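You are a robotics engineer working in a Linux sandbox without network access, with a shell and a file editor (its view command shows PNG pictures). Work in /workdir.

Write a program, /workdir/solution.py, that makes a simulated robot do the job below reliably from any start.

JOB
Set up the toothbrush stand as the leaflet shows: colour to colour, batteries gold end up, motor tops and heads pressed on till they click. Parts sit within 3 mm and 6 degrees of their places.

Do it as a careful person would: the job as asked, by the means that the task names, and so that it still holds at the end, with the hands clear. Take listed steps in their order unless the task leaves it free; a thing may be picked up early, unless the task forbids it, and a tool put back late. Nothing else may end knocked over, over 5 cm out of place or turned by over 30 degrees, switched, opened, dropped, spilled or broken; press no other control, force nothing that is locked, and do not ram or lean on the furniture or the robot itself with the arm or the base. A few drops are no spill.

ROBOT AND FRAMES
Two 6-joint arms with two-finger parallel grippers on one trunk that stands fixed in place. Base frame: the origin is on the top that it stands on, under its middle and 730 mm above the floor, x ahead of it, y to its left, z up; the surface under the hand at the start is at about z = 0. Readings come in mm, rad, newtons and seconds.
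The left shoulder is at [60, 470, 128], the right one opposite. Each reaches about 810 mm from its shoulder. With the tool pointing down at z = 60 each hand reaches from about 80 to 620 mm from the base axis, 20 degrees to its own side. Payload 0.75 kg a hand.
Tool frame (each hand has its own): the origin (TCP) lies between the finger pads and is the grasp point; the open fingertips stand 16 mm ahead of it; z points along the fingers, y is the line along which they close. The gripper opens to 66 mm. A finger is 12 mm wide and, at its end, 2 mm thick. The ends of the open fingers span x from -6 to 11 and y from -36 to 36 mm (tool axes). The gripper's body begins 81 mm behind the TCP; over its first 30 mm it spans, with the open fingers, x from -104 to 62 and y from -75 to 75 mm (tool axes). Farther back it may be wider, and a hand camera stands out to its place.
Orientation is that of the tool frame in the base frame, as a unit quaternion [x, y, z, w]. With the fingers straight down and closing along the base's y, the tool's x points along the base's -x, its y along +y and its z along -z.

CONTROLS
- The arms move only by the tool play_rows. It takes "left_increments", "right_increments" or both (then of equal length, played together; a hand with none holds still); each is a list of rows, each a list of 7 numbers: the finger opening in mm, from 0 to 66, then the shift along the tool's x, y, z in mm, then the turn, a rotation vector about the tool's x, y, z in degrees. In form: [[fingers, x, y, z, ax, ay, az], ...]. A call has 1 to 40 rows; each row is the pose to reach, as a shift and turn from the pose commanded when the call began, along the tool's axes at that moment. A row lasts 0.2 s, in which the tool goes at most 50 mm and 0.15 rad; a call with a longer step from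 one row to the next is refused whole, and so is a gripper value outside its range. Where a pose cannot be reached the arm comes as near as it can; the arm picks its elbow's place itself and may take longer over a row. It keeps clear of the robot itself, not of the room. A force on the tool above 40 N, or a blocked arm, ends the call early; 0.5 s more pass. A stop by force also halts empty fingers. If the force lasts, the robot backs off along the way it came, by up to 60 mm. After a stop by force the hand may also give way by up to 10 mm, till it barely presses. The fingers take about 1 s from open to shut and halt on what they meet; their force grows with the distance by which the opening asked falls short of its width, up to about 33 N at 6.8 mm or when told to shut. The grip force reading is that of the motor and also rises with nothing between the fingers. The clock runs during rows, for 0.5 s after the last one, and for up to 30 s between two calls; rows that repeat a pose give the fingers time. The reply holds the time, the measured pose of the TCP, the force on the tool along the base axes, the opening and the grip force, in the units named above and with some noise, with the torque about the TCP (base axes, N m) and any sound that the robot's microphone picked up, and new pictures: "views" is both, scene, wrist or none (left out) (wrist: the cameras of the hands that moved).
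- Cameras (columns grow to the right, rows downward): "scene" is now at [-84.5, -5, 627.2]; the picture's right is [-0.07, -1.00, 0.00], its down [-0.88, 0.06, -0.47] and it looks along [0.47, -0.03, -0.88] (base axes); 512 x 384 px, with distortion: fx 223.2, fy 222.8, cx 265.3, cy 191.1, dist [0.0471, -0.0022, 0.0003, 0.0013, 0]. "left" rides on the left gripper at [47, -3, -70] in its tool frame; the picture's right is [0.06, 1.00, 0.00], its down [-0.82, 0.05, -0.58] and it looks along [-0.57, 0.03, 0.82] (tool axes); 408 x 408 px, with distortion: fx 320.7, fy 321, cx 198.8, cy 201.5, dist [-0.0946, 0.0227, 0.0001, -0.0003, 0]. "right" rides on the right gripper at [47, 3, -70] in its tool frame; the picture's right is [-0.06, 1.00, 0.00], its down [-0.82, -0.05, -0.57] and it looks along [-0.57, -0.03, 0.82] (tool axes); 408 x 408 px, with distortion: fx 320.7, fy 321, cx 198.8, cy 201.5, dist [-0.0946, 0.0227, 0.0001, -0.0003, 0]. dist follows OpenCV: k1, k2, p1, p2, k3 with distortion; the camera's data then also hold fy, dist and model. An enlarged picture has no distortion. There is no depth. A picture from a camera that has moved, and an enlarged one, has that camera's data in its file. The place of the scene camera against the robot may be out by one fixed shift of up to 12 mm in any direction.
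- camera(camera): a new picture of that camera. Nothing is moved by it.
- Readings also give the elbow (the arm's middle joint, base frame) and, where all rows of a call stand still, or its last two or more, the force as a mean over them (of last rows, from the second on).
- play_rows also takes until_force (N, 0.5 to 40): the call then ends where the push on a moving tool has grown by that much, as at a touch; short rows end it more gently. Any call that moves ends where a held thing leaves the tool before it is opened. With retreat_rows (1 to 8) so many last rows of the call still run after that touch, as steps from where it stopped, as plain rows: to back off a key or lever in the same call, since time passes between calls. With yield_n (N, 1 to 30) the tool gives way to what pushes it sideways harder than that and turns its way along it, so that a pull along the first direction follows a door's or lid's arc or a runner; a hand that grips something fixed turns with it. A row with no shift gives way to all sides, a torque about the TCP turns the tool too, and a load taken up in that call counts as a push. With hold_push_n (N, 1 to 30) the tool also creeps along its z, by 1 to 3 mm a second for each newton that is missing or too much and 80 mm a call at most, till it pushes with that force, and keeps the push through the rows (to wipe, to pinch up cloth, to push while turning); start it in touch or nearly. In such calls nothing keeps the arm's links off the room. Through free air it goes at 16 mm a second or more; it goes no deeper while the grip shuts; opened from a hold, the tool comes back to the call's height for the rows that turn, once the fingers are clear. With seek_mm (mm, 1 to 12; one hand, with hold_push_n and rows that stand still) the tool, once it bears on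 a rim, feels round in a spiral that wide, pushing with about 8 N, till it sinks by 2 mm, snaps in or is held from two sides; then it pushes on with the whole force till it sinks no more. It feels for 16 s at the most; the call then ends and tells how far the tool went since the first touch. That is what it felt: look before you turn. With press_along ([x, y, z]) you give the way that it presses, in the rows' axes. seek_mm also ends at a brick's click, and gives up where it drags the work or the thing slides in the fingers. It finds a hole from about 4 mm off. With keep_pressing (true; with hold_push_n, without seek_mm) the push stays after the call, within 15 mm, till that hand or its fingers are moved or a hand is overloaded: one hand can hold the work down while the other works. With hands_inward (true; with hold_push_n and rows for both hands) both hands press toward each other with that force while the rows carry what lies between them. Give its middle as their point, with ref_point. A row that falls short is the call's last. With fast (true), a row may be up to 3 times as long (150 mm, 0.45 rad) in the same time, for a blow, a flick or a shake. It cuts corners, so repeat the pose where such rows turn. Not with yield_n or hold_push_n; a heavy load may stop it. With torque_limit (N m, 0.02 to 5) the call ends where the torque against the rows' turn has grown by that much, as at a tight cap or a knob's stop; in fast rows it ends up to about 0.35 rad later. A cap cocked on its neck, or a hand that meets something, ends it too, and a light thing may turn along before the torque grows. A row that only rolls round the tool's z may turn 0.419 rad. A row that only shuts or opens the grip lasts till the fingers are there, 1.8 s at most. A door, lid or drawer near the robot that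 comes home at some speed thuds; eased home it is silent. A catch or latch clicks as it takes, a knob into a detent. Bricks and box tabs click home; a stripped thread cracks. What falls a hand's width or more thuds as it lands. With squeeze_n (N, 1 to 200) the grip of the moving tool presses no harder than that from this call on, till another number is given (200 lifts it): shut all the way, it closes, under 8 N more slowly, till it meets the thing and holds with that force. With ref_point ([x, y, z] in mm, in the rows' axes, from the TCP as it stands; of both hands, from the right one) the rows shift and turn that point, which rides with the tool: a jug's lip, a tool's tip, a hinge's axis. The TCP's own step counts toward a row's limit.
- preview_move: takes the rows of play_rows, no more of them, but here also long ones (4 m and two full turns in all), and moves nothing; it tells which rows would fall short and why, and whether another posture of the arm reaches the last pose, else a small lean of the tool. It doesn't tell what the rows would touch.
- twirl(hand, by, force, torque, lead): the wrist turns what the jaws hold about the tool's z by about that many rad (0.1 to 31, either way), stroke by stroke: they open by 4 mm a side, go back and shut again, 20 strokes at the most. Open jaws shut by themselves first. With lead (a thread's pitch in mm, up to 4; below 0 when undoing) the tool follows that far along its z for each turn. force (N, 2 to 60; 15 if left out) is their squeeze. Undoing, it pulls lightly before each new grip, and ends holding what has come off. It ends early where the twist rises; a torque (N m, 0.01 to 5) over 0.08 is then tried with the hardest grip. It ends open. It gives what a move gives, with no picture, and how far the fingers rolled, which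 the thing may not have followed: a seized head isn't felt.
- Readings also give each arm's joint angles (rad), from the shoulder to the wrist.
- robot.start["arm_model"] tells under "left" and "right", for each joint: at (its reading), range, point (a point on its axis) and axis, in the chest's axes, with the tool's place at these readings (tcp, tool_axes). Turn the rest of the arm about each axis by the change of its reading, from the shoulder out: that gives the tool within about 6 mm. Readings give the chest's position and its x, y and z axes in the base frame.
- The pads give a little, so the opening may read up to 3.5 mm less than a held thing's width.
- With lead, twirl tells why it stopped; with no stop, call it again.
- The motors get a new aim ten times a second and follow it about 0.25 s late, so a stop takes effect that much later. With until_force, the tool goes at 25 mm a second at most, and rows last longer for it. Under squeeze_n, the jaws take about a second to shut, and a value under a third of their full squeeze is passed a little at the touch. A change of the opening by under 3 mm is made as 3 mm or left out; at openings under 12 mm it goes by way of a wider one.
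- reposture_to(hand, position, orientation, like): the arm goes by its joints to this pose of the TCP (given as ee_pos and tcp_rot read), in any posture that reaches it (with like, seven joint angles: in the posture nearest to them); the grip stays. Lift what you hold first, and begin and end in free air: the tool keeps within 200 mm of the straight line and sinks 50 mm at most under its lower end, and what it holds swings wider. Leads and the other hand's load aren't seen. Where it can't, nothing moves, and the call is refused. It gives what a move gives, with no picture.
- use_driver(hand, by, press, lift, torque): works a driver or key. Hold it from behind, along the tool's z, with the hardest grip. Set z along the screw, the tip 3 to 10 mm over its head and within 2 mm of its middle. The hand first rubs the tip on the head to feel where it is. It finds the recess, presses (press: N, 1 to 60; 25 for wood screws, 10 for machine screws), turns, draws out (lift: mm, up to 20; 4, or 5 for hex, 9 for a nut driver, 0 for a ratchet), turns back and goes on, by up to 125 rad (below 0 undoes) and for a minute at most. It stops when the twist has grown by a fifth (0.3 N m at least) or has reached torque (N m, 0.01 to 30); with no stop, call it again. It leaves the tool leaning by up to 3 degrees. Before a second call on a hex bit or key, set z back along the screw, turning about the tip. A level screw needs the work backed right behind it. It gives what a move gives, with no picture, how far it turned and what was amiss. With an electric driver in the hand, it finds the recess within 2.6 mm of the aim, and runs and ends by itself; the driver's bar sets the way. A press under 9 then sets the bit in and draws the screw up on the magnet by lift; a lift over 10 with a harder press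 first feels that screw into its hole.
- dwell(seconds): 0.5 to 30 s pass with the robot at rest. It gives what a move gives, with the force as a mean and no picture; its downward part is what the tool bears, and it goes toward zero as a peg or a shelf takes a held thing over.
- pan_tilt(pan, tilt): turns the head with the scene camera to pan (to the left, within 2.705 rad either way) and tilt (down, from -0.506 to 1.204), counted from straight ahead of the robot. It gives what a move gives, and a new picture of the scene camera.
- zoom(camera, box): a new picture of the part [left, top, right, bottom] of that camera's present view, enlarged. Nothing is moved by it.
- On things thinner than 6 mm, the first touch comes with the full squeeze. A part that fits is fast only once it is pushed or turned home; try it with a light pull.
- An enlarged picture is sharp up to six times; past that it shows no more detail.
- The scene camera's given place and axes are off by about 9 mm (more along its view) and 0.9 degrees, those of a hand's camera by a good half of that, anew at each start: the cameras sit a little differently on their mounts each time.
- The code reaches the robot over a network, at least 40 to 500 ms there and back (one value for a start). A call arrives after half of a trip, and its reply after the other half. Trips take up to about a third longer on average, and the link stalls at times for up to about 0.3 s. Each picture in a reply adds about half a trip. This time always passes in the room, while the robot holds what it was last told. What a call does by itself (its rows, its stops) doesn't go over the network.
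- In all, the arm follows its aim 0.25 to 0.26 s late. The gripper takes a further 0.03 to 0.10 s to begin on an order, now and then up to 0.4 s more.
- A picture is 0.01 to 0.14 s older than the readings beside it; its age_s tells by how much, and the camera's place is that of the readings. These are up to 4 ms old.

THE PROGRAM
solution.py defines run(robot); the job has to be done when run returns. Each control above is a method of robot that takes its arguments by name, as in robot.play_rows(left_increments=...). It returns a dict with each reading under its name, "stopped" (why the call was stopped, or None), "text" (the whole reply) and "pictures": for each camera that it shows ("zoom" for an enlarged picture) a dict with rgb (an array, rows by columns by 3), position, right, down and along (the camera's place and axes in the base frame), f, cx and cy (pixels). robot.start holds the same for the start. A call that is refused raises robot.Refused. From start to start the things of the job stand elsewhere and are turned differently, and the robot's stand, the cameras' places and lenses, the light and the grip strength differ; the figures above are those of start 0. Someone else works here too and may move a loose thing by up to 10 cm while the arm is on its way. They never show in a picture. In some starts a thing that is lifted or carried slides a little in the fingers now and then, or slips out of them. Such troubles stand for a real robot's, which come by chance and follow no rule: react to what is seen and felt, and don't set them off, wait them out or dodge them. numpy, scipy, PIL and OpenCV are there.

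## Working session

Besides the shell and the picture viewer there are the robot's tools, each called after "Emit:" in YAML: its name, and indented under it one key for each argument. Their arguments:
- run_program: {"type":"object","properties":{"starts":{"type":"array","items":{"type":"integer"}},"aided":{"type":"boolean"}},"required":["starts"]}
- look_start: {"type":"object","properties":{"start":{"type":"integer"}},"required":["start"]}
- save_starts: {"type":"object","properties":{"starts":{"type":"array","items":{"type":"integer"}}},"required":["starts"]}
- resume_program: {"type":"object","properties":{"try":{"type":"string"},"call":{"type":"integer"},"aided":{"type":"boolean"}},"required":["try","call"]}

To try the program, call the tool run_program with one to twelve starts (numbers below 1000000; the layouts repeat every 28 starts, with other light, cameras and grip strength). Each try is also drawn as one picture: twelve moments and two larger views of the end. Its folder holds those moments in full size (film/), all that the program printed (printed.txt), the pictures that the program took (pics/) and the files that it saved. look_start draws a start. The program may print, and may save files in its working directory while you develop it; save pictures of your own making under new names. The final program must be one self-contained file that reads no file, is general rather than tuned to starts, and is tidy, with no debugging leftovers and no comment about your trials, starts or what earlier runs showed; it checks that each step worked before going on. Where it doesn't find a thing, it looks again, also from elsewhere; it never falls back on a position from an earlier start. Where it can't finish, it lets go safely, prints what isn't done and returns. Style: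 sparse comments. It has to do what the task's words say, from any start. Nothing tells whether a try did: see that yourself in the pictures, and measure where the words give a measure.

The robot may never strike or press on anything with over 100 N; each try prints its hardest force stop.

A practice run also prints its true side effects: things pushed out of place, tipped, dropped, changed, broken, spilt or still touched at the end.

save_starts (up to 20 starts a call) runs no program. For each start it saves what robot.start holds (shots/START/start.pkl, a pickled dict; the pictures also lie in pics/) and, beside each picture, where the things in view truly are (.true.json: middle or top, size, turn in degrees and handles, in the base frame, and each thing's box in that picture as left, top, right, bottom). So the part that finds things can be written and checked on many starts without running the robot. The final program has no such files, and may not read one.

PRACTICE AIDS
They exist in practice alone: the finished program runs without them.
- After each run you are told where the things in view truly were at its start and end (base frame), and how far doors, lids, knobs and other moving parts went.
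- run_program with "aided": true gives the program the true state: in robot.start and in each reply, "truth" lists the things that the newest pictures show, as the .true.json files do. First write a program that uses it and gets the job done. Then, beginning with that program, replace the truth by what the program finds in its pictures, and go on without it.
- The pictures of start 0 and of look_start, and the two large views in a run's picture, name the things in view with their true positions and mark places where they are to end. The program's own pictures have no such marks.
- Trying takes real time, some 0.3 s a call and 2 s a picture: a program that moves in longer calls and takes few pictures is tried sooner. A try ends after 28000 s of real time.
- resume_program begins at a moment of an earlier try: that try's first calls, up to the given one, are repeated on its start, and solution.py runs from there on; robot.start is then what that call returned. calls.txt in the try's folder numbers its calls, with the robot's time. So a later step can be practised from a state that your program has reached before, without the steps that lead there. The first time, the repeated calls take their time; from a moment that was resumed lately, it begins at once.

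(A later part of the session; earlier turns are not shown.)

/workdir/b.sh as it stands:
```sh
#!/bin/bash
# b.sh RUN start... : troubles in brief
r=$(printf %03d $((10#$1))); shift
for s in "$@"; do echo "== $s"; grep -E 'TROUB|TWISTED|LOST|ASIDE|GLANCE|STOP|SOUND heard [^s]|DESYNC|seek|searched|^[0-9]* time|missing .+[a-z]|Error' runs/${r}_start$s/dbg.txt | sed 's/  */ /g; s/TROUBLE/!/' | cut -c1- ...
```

```bash
cd /workdir && sed -n 1,380p src/09*.py
```

```text
# The job.

STEPS = (("beaker", "tube"), ("handle",), ("battery",), ("top",), ("head",))
BELOW = {"battery": ("handle",), "top": ("handle", "battery"), "head": ("top",)}
SEAT_Z = {"battery": 42.0, "top": 77.5, "head": 45.0}
ENTRY = {"beaker": 8.0, "tube": 16.0, "handle": 28.0, "battery": 36.0, "top": 14.5, "head": 14.0}
SYMMETRY = {"handle": 2 * np.pi, "head": 2 * np.pi, "tube": np.pi}
SNAPPING = ("top", "head")
PERCHING = (3, 5, 6.5, 7.5)  # pushes in N that stay short of the snap
PRESSING = (6, 10, 14, 18, 23, 28)
TABLE = np.array([[120, -700, 0], [120, 800, 0], [580, -700, 60], [580, 800, 60]])
MAX_TURNS = 12
SURE_TURN = {"handle": 1.7 * DEG, "tube": 1.0 * DEG, "head": 0.8 * DEG}


class Job:
    def __init__(self, robot):
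        self.belief = Belief()
        self.hands = [Hand(self.belief, robot, side) for side in ("left", "right")]
        for hand in self.hands:
            hand.pair = self.hands
        self.head = Head(self.belief, robot)
        self.scene = Scene(self.belief, self.head, self.hands)
        self.planner = Planner(self.scene)
        self.busy = self.reviewed = self.trying = self.suspect = None

    def part(self, kind, colour):
        return next((p for p in self.scene.parts if (p.kind, p.colour) == (kind, colour)), None)

    def seat(self, part):
        """The thing that takes the part, and the pose that the part is to have."""
        stand = self.scene.stand
        if part.kind in SEAT_Z:
            base = self.part("top" if part.kind == "head" else "handle", part.colour or "red")
            at = EZ * SEAT_Z[part.kind]
            T = base.pose() if base.state == "set" else self.seat(base)[1]
        else:
            base, T, spots = stand, stand.pose(), {"beaker": BEAKER_AT, "tube": TUBE_AT}
            at = (*(spots.get(part.kind) or (SOCKET_X, ROW[part.colour])), FLOOR_Z)
        return base, pose(frame(T[:3, 2], stand.pose()[:3, 0]), point(T, at))

    def offset(self, part):
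        """How far the part is from its seat: sideways, upward, in tilt and in turn."""
        T = inverse(self.seat(part)[1]) @ part.pose()
        turned = wrap(yaw_of(T), SYMMETRY[part.kind]) if part.kind in SYMMETRY else 0.0
        return np.hypot(*point(T, EZ * ENTRY[part.kind])[:2]), T[2, 3], tilt_of(T), turned

    def is_home(self, part):
        aside, up, tilt, _ = self.offset(part)
        fast = part.clicked or part.kind not in SNAPPING
        return aside < 5 and up < 3.5 and tilt < 6 * DEG and fast

    def is_perched(self, part):
        """Whether the part is a head that sits on its shaft and waits to be pressed on."""
        if part.kind != "head" or part.state != "loose" or not part.parent:
            return False
        aside, up, tilt, _ = self.offset(part)
        return aside < 4 and up < 11 and tilt < 8 * DEG

    def knows_turn(self, part, within=None):
        if part.kind not in SYMMETRY:
            return True
        doubt = np.sqrt(self.belief.doubt(self.scene.stand, part)[5, 5])
        return part.faced and doubt < (within or SURE_TURN[part.kind])

    def riders(self, part):
        """The parts that sit in or on the part."""
        near = [p for p in self.scene.parts if p.parent is part]
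        return near + [rider for p in near for rider in self.riders(p)]

    # Looking

    def survey(self):
        """Checks with the scene camera that all is still in place, and seeks what is not."""
        scene, view = self.scene, self.head.view(TABLE)
        if scene.top is None:
            scene.find_table(view)
        seen = scene.observe(view)
        if scene.stand.state != "lost" and not seen[scene.stand] \
                and scene.search_again(view, scene.stand):
            seen = scene.observe(view)
        for part in scene.parts:
            in_stand = part.parent is scene.stand and not self.riders(part) and seen[scene.stand]
            if seen.get(part) is False and (part.state == "loose" or in_stand):
                self.lose(part)
                note('LOST', part.name)  #D
        for thing in scene.fixtures + scene.parts:
            if thing.state == "lost":
                self.find(view, thing)
        note('survey', snap(scene, view, '', seen), 'missing', [t.name for t in scene.fixtures + scene.parts if t.state == 'lost'])  #D

    def find(self, view, thing):
        """Looks for a lost thing on the table; one that has been in a hand, also in its seat."""
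        last = thing.pose()
        if self.scene.search(view, thing):
            return True
        if thing.turns and self.is_due(thing):
            seat = self.seat(thing)[1]
            mouth = seat @ pose(p=EZ * (ENTRY[thing.kind] - 5))
            if self.scene.try_at(view, thing, seat) or self.scene.try_at(view, thing, mouth, True):
                if self.is_home(thing):
                    self.settle_in(thing)
                return True
        thing.put(None, last)
        return False

    def glance(self):
        """A quick check that no loose part has left its place."""
        loose = [part for part in self.scene.parts if part.state == "loose"]
        view = self.head.view(np.array([point(part.pose(), part.spot) for part in loose]), 600)
        for part in loose:
            if self.scene.has_gone(view, part):
                note('GLANCE', part.name, snap(self.scene, view, 'glance'))  #D
                if part is self.suspect:
                    self.lose(part)
                self.suspect = part
                raise Trouble("the " + part.name + " has been moved")

    def look(self, hand, thing, zoom=1.0, at=None):
        """Takes a picture with the hand's camera. Returns whether the thing is in its place."""
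        view = hand.view(point(thing.pose(), thing.shape.middle if at is None else at), zoom)
        before = dump_look(self.scene, view, hand, thing)  #D
        if not hand.held and zoom == 1:
            self.scene.see_fingers(view, hand)
        if hand.held:
            hand.held.loosen(spread(0.2, [0.4, 0.4, 0.4 * (not hand.held.shape.is_round)]),
                             pose(p=inverse(hand.held.local)[:3, 3]))
        seen = self.scene.observe(view, thing)
        if seen.get(thing) is None and thing.state in ("loose", "set"):
            seen[thing] = self.scene.track(view.in_shade(), thing)
        report_look(self.scene, view, hand, thing, seen, before)  #D
        if thing.kind == "tube" and not thing.faced \
                and self.scene.search_again(view, thing, self.seat(thing)[1]):
            note('  searched seat', np.divide(self.offset(thing), [1, 1, DEG, DEG]))  #D
            thing.faced = True
            if self.is_home(thing):
                self.settle_in(thing)
            return True
        astray = seen.get(thing) is False or seen.get(thing) is None and zoom == 1
        if astray and thing in self.scene.parts and not thing.parent \
                and self.scene.search_again(view, thing):
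            note('  searched', True, snap(self.scene, view, 'again'))  #D
            return True
        return seen.get(thing)

    def confirm(self, hand, part, zoom=1.0, at=None):
        seen = self.look(hand, part, zoom, at)
        if seen is False:
            self.lose(part)
            raise Trouble("the " + part.name + " has gone")
        return seen

    def lose(self, part):
        for thing in self.riders(part)[::-1] + [part]:
            thing.hang_on(None)
            thing.state = "lost"
        for hand in self.hands:
            hand.held = None if hand.held is part else hand.held

    def calibrate(self, hand):
        """Shows the stand to the hand's camera in several postures, to learn the arm's errors."""
        stand = self.scene.stand
        middle = point(stand.pose(), (-10, 0, 20))
        heading = np.arctan2(*(middle - hand.mount[:3, 3])[1::-1])
        for roll, lean, far in ((0, 0, 310), (70, 15, 270), (-70, 15, 270), (0, -15, 290)):
            R = turn(EZ * heading) @ turn(EY * -lean * DEG) @ turn(EZ * roll * DEG) @ DOWN
            T = pose(R, middle - R @ (EYE + far * SIGHT))
            if np.isfinite(self.planner.posture_cost(hand, T, 0)) \
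                    and self.planner.hand_room(T, FULL_OPENING) > 18 and self.go_to_look(hand, T):
                self.look(hand, stand)
        note('calibrated', hand.errors[:6] / DEG, hand.camera.local[:3, 3] - hand.eye[:3, 3])  #D

    def inspect(self, part):
        """Looks at a part from close by, and from more sides until its front is known."""
        tried, mark = [], part.parent and {"handle": BUTTON_Z, "head": BRUSH_Z - 20}.get(part.kind)
        for _ in range(4):
            side = None
            if not part.faced and not part.unseen.all():
                side = unit(part.pose()[:3, :3] @ CIRCLE[part.unseen].sum(0))
            elif mark:
                side = -part.pose()[:3, 0]
            hand, T = self.planner.viewpoint(point(part.pose(), part.spot), side, self.busy, tried)
            if hand is None or side is not None and side[2] < -0.5:
                break
            tried.append(T)
            if not self.go_to_look(hand, T):
                continue
            seen = self.confirm(hand, part)
            if mark:
                seen = self.look(hand, part, 2.4, EZ * mark) or seen
            if seen and (self.knows_turn(part) if part.parent else part.faced):
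                break
        part.faced |= part.kind != "handle"

    @staticmethod
    def doubt_turn(part, degrees):
        """The part may have turned; a tube or a head, by any angle."""
        part.loosen(spread(0, [0, 0, degrees]))
        if part.kind != "handle":
            part.forget_front()

    def review(self):
        """Measures anew how the parts on the stand are turned."""
        parts = [p for p in self.scene.parts if p.state == "set" and p.kind in SYMMETRY]
        for part in parts:
            self.doubt_turn(part, 2 if part.kind == "head" else 4)
        for part in parts:
            if not self.knows_turn(part):
                self.inspect(part)
        note('REVIEW', [(p.name, '%.1f' % (self.offset(p)[3] / DEG), '%.1f' % (self.belief.doubt(self.scene.stand, p)[5, 5] ** .5 / DEG)) for p in parts])  #D

    def seek(self, thing):
        """Looks for a lost thing with the hands' cameras: where it was last, then all round."""
        scene, last = self.scene, thing.pose()[:3, 3] * [1, 1, 0]
        grid = np.mgrid[130:551:140, -675:676:150, :1].reshape(3, -1).T.astype(float)
        places = sorted(grid[scene.on_table(grid)], key=lambda place: np.linalg.norm(place - last))
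        places = [last] * 2 * int(last.any()) + places
        tried = []
        for place in places:
            hand, T = self.planner.viewpoint(place, None, self.busy, tried[-1:], (230, 290))
            if hand and self.go_to_look(hand, T):
                tried.append(T)
                view = hand.view()
                scene.observe(view)
                found = self.find(view, thing)
                note('  seek', thing.name, found, snap(scene, view, 'seek'))  #D
                if found:
                    return True
        return False

    # Moving

    def park(self):
        if self.busy:
            self.travel(self.busy, self.busy.park, FULL_OPENING)
        self.busy = None

    def travel(self, hand, T, opening):
        if self.busy is not hand:
            self.park()
        self.busy = hand
        if hand.held:
            hand.drive(self.planner.route(hand, T, hand.opening), 0.8)
            return
        before, start = hand.opening, hand.pose()
        out = self.planner.clearing(hand, start, before, opening)
        if out is not start:
            hand.drive(hand.line(out), 0.5)
        over = self.planner.clearing(hand, T, opening, before)
        hand.drive(self.planner.route(hand, over, opening), 1, opening)
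        if over is not T:
            hand.drive(hand.line(T), 0.5)

    def go_to_look(self, hand, T):
        try:
            self.travel(hand, T, FULL_OPENING)
        except Blocked:
            note('BLOCKED')  #D
            return False
        return True

    def grasp(self, part, plan):
        """Shuts a hand on the part as plan() advises. Returns the hand and the rest of the plan."""
        seen = False
        for attempt in range(3):
            cost, hand, grasp, onward = plan()
            if np.isinf(cost):
                raise Trouble("no grasp for the " + part.name)
            width = grasp_width(part, grasp)
            opening = opening_for(part, grasp)
            way = self.planner.way_out(part.pose() @ grasp, opening)
            hover = self.planner.hover(hand, part.pose() @ grasp, way, opening)
            note('plan %s cost %.1f %s tilt %d at %.0f' % (part.name, cost, hand.side, np.arctan2(grasp[2, 0], -grasp[2, 2]) / DEG, point(grasp, PAD)[2]), 'room %.1f' % self.planner.hand_room(part.pose() @ grasp, opening, [part]))  #D
            self.trying = part, hover
            note('   hover at %.0f' % np.linalg.norm(difference(hover, part.pose() @ grasp)[:3]))  #D
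            far, turned = hand.error(hover)
            if far < 10 and turned < 0.1 and abs(hand.grip - opening) < 3:
                break
            self.travel(hand, hover, opening)
            if part.state == "loose" and not attempt:
                self.glance()
            seen = self.confirm(hand, part)

        def target(far):
            T = part.pose() @ grasp
            if self.planner.hand_room(T, opening, [part]) < 2:  # the planned lean has room
                T = pose(hover[:3, :3], point(T, PAD) - hover[:3, :3] @ PAD)
            return moved(T, way * far)

        for far, within in ((18, 2.5), (0, 1.5)):
            hand.settle(target(far), within)
            seen = self.confirm(hand, part, 1.4) or seen
            if not seen and len(part.shunned) < 2:
                raise Trouble("the " + part.name + " cannot be made out")
            if hand.error(target(far))[0] > 8:
                raise Trouble("the " + part.name + " has moved")
        hand.settle(target(0), 1.5)
        note('at grasp', difference(part.pose() @ grasp, hand.pose()) / spread(1, 1))  #D
        hand.set_grip(0, squeeze_n=GRASPS[part.kind][2])
        note('closed %.1f want %.1f' % (hand.opening, width))  #D
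        if not max(width - 5, 1) < hand.opening < width + 2.5:
            hand.set_grip(opening)
            raise Trouble("missed the " + part.name)
        self.hold(hand, part)
        return hand, onward

    @staticmethod
    def hold(hand, part):
        """The fingers have shut on the part, which centres it between them."""
        T = inverse(hand.pose()) @ part.pose()
        height = point(inverse(T), PAD)[2]
        R = frame(T[:3, 2] * [1, 0, 1], T[:3, 0])
        part.put(hand, pose(R, point(T, EZ * height) * [1, 0, 1] - R[:, 2] * height))
        part.loosen(spread([1.5, 0.4, 1.5], [1, 3, 0 if part.shape.is_round else 3]), part.pinch())
        part.state, part.clicked = "held", False
        hand.held, hand.width = part, hand.opening

    def choose(self, hand, poses, left):
        """Which of the poses suits the part as it now sits in the hand."""
        part = hand.held
        tools = poses @ inverse(part.local)
        opening = opening_for(part, inverse(part.local))
        costs = self.planner.tool_costs(tools, opening, [part], left, 3)
        costs = costs[self.hands.index(hand)] + left
        costs += 0.05 * np.linalg.norm(tools[:, :3, :3] - hand.pose()[:3, :3], axis=(1, 2))
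        if np.isinf(costs.min()):
            raise Trouble("nowhere to put the " + part.name)
        return costs.argmin()

    def lower(self, hand, place, entry):
        """Lowers the held part to the pose that place() gives, which it enters by `entry`."""
        part, aside = hand.held, np.zeros(3)
        within, zoom = (1.0, 1.0) if entry and part.kind == "head" else (1.8, 1.3)

        def tool(height):
            return moved(place(), aside) @ pose(p=EZ * height) @ inverse(part.local)

        def off():
            return difference(moved(place(), aside), part.pose())

        def hover():
            for _ in range(6):
                if np.hypot(*off()[:2]) > 10 or np.linalg.norm(off()[3:]) > 12 * DEG:
                    self.travel(hand, tool(entry + 25), hand.opening)
                    self.confirm(hand, part)
                hand.drive(hand.line(tool(entry + 6)), 0.3)
                self.confirm(hand, part, zoom, np.zeros(3))
                note(' hover', off() / spread(1, 1))  #D
                miss = max(np.hypot(*off()[:2]) / within, np.linalg.norm(off()[3:]) / (1.5 * DEG))
                if miss < 1:
                    break
            if miss > 4:
                raise Trouble("the " + part.name + " cannot be lined up")

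        self.travel(hand, tool(entry + 25), hand.opening)
        self.confirm(hand, part)
        for attempt in range(7):
            aside = turn(EZ * 2.4 * attempt) @ EX * (within + 0.6) * (attempt > 1)
            hover()
            hand.drive(hand.line(tool(entry - 8 if entry else -2)), 0.15, free=False)
            note(' entered', off() / spread(1, 1), hand.force)  #D
            if not entry:
                return
            if off()[2] > entry - 4 and part.kind not in SNAPPING:
                wiggle = moved(tool(entry - 7), np.vstack([CIRCLE[::30] * 4, -EZ]))
                hand.drive(hand.solve(wiggle), 0.1, free=False)
                note(' wiggled', off() / spread(1, 1), hand.force)  #D
            if off()[2] < entry - 2 and np.hypot(*off()[:2]) < 4.5:
                if part.kind == "head":
                    self.bear_down(hand, PERCHING)
                    self.confirm(hand, part)
                else:
                    bottom = 1 if part.kind == "battery" else -2
                    hand.drive(hand.line(tool(bottom)), 0.2, free=False)
                note(' down', off() / spread(1, 1), hand.force)  #D
                deep = entry - 3 if part.kind in SNAPPING else min(entry - 4, 5 + 2 * attempt)
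                straight = np.hypot(*off()[:2]) < 7.5 and np.hypot(*off()[3:5]) < 6 * DEG
                will_do = straight or part.kind != "head" or attempt > 2
                if part.clicked or off()[2] < deep and will_do:
                    return
```

```bash
cd /workdir && sed -n 381,720p src/09*.py
```

```text
            hand.drive(hand.line(moved(hand.pose(), EZ * (entry + 6 - off()[2]))), 0.3)
            self.seat(part)[0].loosen(spread([0.3, 0.3, 0], [0.3, 0.3, 0.3]))
        raise Trouble("the " + part.name + " does not go in")

    @staticmethod
    def bear_down(hand, forces):
        """Pushes the held part straight down with one force after the other, unless it clicks."""
        start, part = hand.pose(), hand.held
        for force in forces:
            if not part.clicked:
                sunk = max(start[2, 3] - hand.pose()[2, 3], 0)
                hand.push(hand.solve(moved(start, -EZ * sunk)), part.pose()[:3, 3], force)
                note(' press', force, difference(start, hand.pose()) / spread(1, 1), hand.force)  #D

    def press(self, hand):
        part = hand.held
        self.bear_down(hand, PRESSING)
        part.clicked |= bool(self.offset(part)[1] < 0.5)  # a click between two calls goes unheard

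    def release(self, hand, base):
        part = hand.held
        opening = max(opening_for(part, inverse(part.local)), min(hand.opening + 9, FULL_OPENING))
        hand.set_grip(opening)
        part.hang_on(base)
        part.loosen(spread(0.7, [1.5, 1.5, 0 if part.shape.is_round else 1.5]))
        part.state, hand.held = "loose", None
        way = self.planner.way_out(hand.pose(), opening)
        hand.drive(hand.line(moved(hand.pose(), way * 45)), 0.4)

    def bring(self, part, aside=False):
        """Moves the part one stage on: to its seat, or to where it can be gripped anew."""
        if not part.faced or tilt_of(part.pose()) > 0.1 \
                or self.is_perched(part) and not self.knows_turn(part):
            self.inspect(part)
        if self.is_due(part) and self.is_home(part):
            self.settle_in(part)
            return
        if self.is_perched(part):
            self.fasten(part)
            return
        hand, (poses, left) = self.grasp(
            part, lambda: self.planner.plan(part, self.seat(part)[1], aside or not part.faced))
        hand.drive(hand.line(moved(hand.pose(), EZ * 40)), 0.4)
        self.confirm(hand, part, 1.3)
        left[:len(TURNS)] += insertion_cost(part, inverse(part.local))
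        k = self.choose(hand, poses, left)
        note('goes to', k // 24, poses[k][:3, 3], 'left %.1f' % left[k])  #D
        if k < len(TURNS):
            self.insert(hand, TURNS[k])
        else:
            self.set_down(hand, poses[k])

    def set_down(self, hand, place):
        """Lets the held part go at a free place, which is shunned from then on if that fails."""
        part = hand.held
        self.planner.shunned.append(place[:3, 3])
        self.lower(hand, lambda: place, 0)
        self.planner.shunned.pop()
        self.release(hand, None)
        self.confirm(hand, part)

    def insert(self, hand, turned):
        """Puts the held part in its seat. A head is only perched there, to be checked first."""
        part = hand.held
        self.lower(hand, lambda: self.seat(part)[1] @ turned, ENTRY[part.kind])
        if part.kind == "top":
            self.press(hand)
        if part.kind in ("tube", "handle"):
            self.reviewed = None
        self.leave(hand, part.kind == "head")

    def fasten(self, head):
        """Lines a perched head up with its handle and, after a small turn, presses it on."""
        aim = np.clip(0.7 * self.offset(self.part("handle", head.colour))[3], -3 * DEG, 3 * DEG)
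        hand, stroke = self.grasp_to_turn(head, aim - self.offset(head)[3])
        wide = abs(stroke) > (6 + head.turns / 2) * DEG
        start = head.pose()
        if abs(stroke) > DEG:  # borne down on, the handle does not turn along
            for angle in np.linspace(0, stroke, 2 + int(abs(stroke) / 0.15)):
                tool = start @ flat(0, 0, angle) @ inverse(head.local)
                hand.push(hand.solve(tool), start[:3, 3], 4)
                note(' twisted', difference(start @ flat(0, 0, stroke), head.pose()) / spread(1, 1))  #D
        if not wide:
            self.press(hand)
        self.leave(hand, wide)

    def leave(self, hand, perched=False):
        """Lets the held part go in its seat, and sees whether it is there."""
        part = hand.held
        self.scene.stand.loosen(spread([0.4, 0.4, 0], [0, 0, 0.2]))
        if part.kind in SEAT_Z:
            self.part("handle", part.colour).loosen(spread(0, [0, 0, 6]))
        self.release(hand, self.seat(part)[0])
        if part.clicked:
            self.settle_in(part)
        seen = self.look(hand, part)
        note('SET', part.name, np.divide(self.offset(part), [1, 1, DEG, DEG]), part.clicked)  #D
        if part.clicked:
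            return
        if not seen or not (self.is_home(part) or self.is_perched(part)):
            part.loosen(*part.slip())
            self.inspect(part)
            note('SET again', part.name, np.divide(self.offset(part), [1, 1, DEG, DEG]))  #D
        if perched and self.is_perched(part):
            self.doubt_turn(part, 6)
            self.inspect(part)
            note('PERCHED', part.name, np.divide(self.offset(part), [1, 1, DEG, DEG]))  #D
        elif self.is_home(part):
            self.settle_in(part)
        else:
            part.hang_on(None)
            raise Trouble("the " + part.name + " is not home")

    def settle_in(self, part):
        """Takes in that the part is in its seat, which leaves it little play."""
        base, seat = self.seat(part)
        part.hang_on(base)
        T = inverse(base.pose()) @ seat @ flat(0, 0, yaw_of(inverse(seat) @ part.pose()))
        play = {"beaker": 1.0, "tube": 1.5, "handle": 0.8, "battery": 0.6}.get(part.kind, 0.3)
        H = np.eye(6)[:5] / spread([play / 2, play / 2, 0.3], play)[:5, None]
        self.belief.fuse(base, part, T, H, np.zeros(5), np.eye(5))
        part.state = "set"

    def turns_of(self, part):
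        """How a part and the head that is fixed on it are turned from the front."""
        heads = [p for p in self.riders(part) if p.kind == "head" and p.state == "set"
                 and self.reviewed == "end" and self.belief.doubt(part, p)[5, 5] < (2.5 * DEG) ** 2]
        return [self.offset(p)[3] for p in [part] + heads]

    def grasp_to_turn(self, part, angle):
        """Grips a part in its seat. Returns the hand and the angle that one stroke allows."""
        stroke = np.clip(angle, -40 * DEG, 40 * DEG)
        hand, _ = self.grasp(part, lambda: self.planner.plan_twist(part, flat(0, 0, stroke)))
        return hand, stroke

    def straighten(self, part):
        """Turns a part on the stand, with the parts that ride on it, to face the front."""
        turns = self.turns_of(part)
        hand, stroke = self.grasp_to_turn(part, -(max(turns) + min(turns)) / 2)
        goal, reviewed, self.reviewed = part.pose() @ flat(0, 0, stroke), self.reviewed, None
        for _ in range(3):
            if abs(difference(goal, part.pose())[5]) > 0.7 * DEG:
                hand.drive(hand.line(goal @ inverse(part.local)), 0.2, free=False)
                note(' twisted', difference(goal, part.pose()) / spread(1, 1))  #D
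        self.release(hand, self.scene.stand)
        self.settle_in(part)
        self.doubt_turn(part, 2)
        self.inspect(part)
        self.reviewed = reviewed
        note('TWISTED', part.name, np.array(turns) / DEG, np.array(self.turns_of(part)) / DEG)  #D

    def put_down(self, hand):
        """Sets the held part down at a free place: upright, lying, or else as it hangs."""
        part = hand.held
        R = part.pose()[:3, :3]
        hanging = pose(R, -EZ * (part.shape.corners @ R[2]).min())
        poses = np.array([(pose(p=spot) @ TURNS, [lying(part, T, spot) for T in TURNS],
                           moved(TURNS @ hanging, spot))
                          for spot in self.planner.spots(part, part.pose())]).reshape(-1, 4, 4)
        left = np.resize(np.repeat([0.0, 4.0, 8.0], len(TURNS)), len(poses))
        self.set_down(hand, poses[self.choose(hand, poses, left)])

    def recover(self):
        """After a trouble: gets the hand empty and free, and takes stock."""
        hand = self.busy
        if hand:
            part = hand.held
            if part and (part.clicked or self.riders(part)):
                self.release(hand, self.seat(part)[0])
                if self.offset(part)[0] < 10:
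                    self.settle_in(part)
            hand.drive(hand.line(moved(hand.pose(), EZ * 45)), 0.4)
            if hand.held and hand.opening < min(hand.width / 2, 2):
                self.lose(part)
            elif hand.held:
                self.confirm(hand, part)
                self.put_down(hand)
        self.park()
        self.survey()

    # Deciding

    def is_due(self, part):
        """Whether all that has to be under the part is in place."""
        below = [self.part(kind, part.colour) for kind in BELOW.get(part.kind, ())]
        return all(p and p.state == "set" for p in below)

    def due_parts(self):
        """The parts of the first step that is not done and can still be worked at."""
        cells = [p for p in self.scene.parts if p.kind == "battery"]
        filled = [p.colour for p in cells if p.state == "set"]
        empty = [c for c in COLOURS if c not in filled and self.part("handle", c).state == "set"]
        for cell in cells:
            if cell.state != "set":
                cell.colour = empty[0] if empty else None
        for kinds in STEPS:
            parts = [p for p in self.scene.parts if p.kind in kinds and p.state != "set"
                     and p.turns < MAX_TURNS and self.is_due(p)]
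            if parts:
                return parts
        return []

    def askew(self):
        """A part on the stand that is known not to face the front."""
        for part in self.scene.parts:
            if part.kind in ("handle", "tube") and part.state == "set" and part.turns < MAX_TURNS:
                turns = self.turns_of(part)
                if np.abs(turns).max() > 3.8 * DEG and abs(max(turns) + min(turns)) > 3 * DEG \
                        and self.knows_turn(part, 1.7 * DEG):
                    return part
        return None

    def movable(self, but):
        return [p for p in self.scene.parts
                if p is not but and p.state == "loose" and p.turns < MAX_TURNS]

    def in_the_way(self, part):
        """A loose part that blocks the part's seat."""
        goal = self.seat(part)[1]
        column = apply(goal, np.vstack([part.shape.skin[0][::3] + EZ * z for z in (0, 30)]))
        for other in self.movable(part):
            if other.distance(column).min() < 4:
                return other
        return None

    def neighbour_to_move(self, part):
        """A loose part that keeps the hands off the part or its seat."""
        goal, middle = self.seat(part)[1], point(part.pose(), part.shape.middle)
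        gaps = {p: p.distance(np.array([middle, goal[:3, 3]])).min() for p in self.movable(part)}
        near = sorted((p for p in gaps if gaps[p] < 110), key=gaps.get)
        for group in [[p] for p in near] + [near] * bool(near):
            if np.isfinite(self.planner.plan(part, goal, ignore=group)[0]):
                for other in group:
                    if np.isfinite(self.planner.plan(other, self.seat(other)[1], True)[0]):
                        return other
        return None

    def step(self):
        """Does the next thing that is to be done. False if there is none."""
        parts = self.due_parts()
        stage = parts[0].kind if parts else "end"
        if stage in ("head", "end") and stage != self.reviewed:
            checkpoint(self, self.scene.stand)  #D
            self.park()
            self.survey()
            self.review()
            self.reviewed = stage
            return True
        part = self.askew() if stage == self.reviewed else None
        if part:
            checkpoint(self, part)  #D
            part.turns += 2
            self.straighten(part)
        elif any(p.state == "loose" for p in parts):
            costs = {p: 0 for p in parts if self.is_perched(p)} \
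                or {p: self.planner.plan(p, self.seat(p)[1])[0]
                    for p in parts if p.state == "loose"}
            part = min(costs, key=lambda p: (bool(self.in_the_way(p)), costs[p], p.turns))
            checkpoint(self, part)  #D
            part.turns += 1
            other = self.in_the_way(part) or np.isinf(costs[part]) and self.neighbour_to_move(part)
            if other:
                note('ASIDE', other.name)  #D
                other.turns += 1
            self.bring(other or part, bool(other))
        elif parts:
            checkpoint(self, parts[0])  #D
            parts[0].turns += 1
            if not self.seek(parts[0]):
                parts[0].turns += MAX_TURNS // 2
        return bool(part or parts)

    def prepare(self):
        for hand in self.hands:
            hand.drive(hand.line(hand.park))
        for _ in range(3):
            self.survey()
            if all(thing.state != "lost" for thing in self.scene.fixtures):
                break
        if self.scene.stand.state == "lost" and not self.seek(self.scene.stand):
            raise Trouble("the stand is not to be found")
        for hand in self.hands:
            self.calibrate(hand)

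    def work(self):
        troubles, upset = 0, False
        while troubles < 40:
            try:
                if upset:
                    self.recover()
                upset, self.trying = False, None
                if not self.step():
                    return
            except (Trouble, ValueError) as trouble:
                if self.trying and not upset:
                    self.trying[0].shunned.append(self.trying[1])
                note('TROUBLE', trouble, *[traceback.format_exc()] * isinstance(trouble, ValueError))  #D
                troubles, upset = troubles + 1, True

    def finish(self):
        """Lets go of what is still held, gets the hands clear and tells what is left undone."""
        for _ in range(3):
            try:
                if self.busy and self.busy.held:
                    self.recover()
                self.park()
                break
            except Trouble:
                self.back_off(self.busy)
        for part in self.scene.parts:
            if part.state != "set":
                print("Not done: the", part.name, "is not in its place.")
            elif abs(self.offset(part)[3]) > 6 * DEG:
                print("Not done: the", part.name, "does not face the front.")

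    def back_off(self, hand):
        """Lowers what the hand holds onto whatever is below, lets go of it and rises."""
        with contextlib.suppress(Trouble):
            if hand.held:
                height = apply(hand.held.pose(), hand.held.shape.corners)[:, 2].min()
                hand.feel_down(height)
        with contextlib.suppress(Trouble):
            if hand.held:
                self.release(hand, None)
            hand.drive(hand.line(moved(hand.pose(), EZ * 60)), 0.4)


def run(robot):
    job = Job(robot)
    try:
        job.prepare()
        job.work()
    except Exception as error:
        print("Giving up:", repr(error))
    job.finish()
```

```bash
cd /workdir && cat exp/rs.py && cat exp/e8.py && cat exp/state.py && cat e.sh
```

```text
import re
def rs(f,a,b):
    """replace, with any whitespace in a matching any whitespace"""
    f='/workdir/src/'+[x for x in __import__('os').listdir('/workdir/src') if x.startswith(f)][0]
    s=open(f).read(); pat=r'\s+'.join(map(re.escape,a.split()))
    m=re.findall(pat,s); assert len(m)==1,(f,a,len(m))
    open(f,'w').write(re.sub(pat,lambda _:b,s))
def run(robot):
    def f():
        job=Job(Recorder(robot)); job.prepare(); job.work(); job.finish(); checkpoint(job,job.scene.stand); summary(job)
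    guarded(f)
exec(open('/workdir/exp/replay.py').read())
exec(open('/workdir/exp/debug.py').read().split('class Recorder')[1].join(['class Recorder','']).split('def guarded')[0])
_CALLS=[0];_N=[0]
class Dummy:
    start=None; Refused=Exception
def load(run,start,call=None):
    d='/workdir/runs/%03d_start%d/'%(run,start)
    calls=sorted(int(f[len(d)+5:-4]) for f in glob.glob(d+'state*.pkl'))
    c=calls[-1] if call is None else max([calls[0]]+[x for x in calls if x<=call])
    class U(pickle.Unpickler):
        def persistent_load(s,k): return Dummy if k=='robot' else globals()[k[6:]]
    return U(open(d+'state%d.pkl'%c,'rb')).load()[0]
def calls(run,start):
    f=open('/workdir/runs/%03d_start%d/log.pkl'%(run,start),'rb'); out=[None]
    while 1:
        try: out.append(pickle.load(f))
        except EOFError: return out
_load=load
def load(*a):
    j=_load(*a); sc=j.scene
    if not hasattr(sc,'base'):
        sc.base=Frame(j.belief); sc.far_edge=650; j.planner.shunned=[]; j.trying=None
        for p in sc.parts: p.clicked=False
    for p in sc.fixtures+sc.parts:
        if not hasattr(p,'faced'): p.faced=p.kind!='handle' or not p.shape.is_round
    return j
def survey_at(job,run,start,n):
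    """the survey from its overlay picture vNNN.jpg"""
    rgb=cv2.imread('/workdir/runs/%03d_start%d/v%03d.jpg'%(run,start,n))[...,::-1].copy()
    seen=apply(inverse(job.head.pose()),TABLE); seen=(seen[:,:2]/seen[:,2:]).clip([-1.08,-.55],[1.08,.55])*1100
    return View(job.head,rgb,1100,np.array(rgb.shape[1::-1])/2-(seen.min(0)+seen.max(0))/2)
#!/bin/bash
# e.sh RUN start...: troubles, printed text, last review
r=$(printf %03d $((10#$1))); ./b.sh "$@" | sed 's/[0-9]* searched seat [^|]*| //g'; shift
for s in "$@"; do cat runs/${r}_start$s/printed.txt; echo -n "$s "; grep REVIEW runs/${r}_start$s/dbg.txt | tail -1 | tr -d "'(),[]" | awk '{printf "tube %s |",$4; for(i=8;i<=NF;i+=4) printf " %s",$i; print ""}'; done
```

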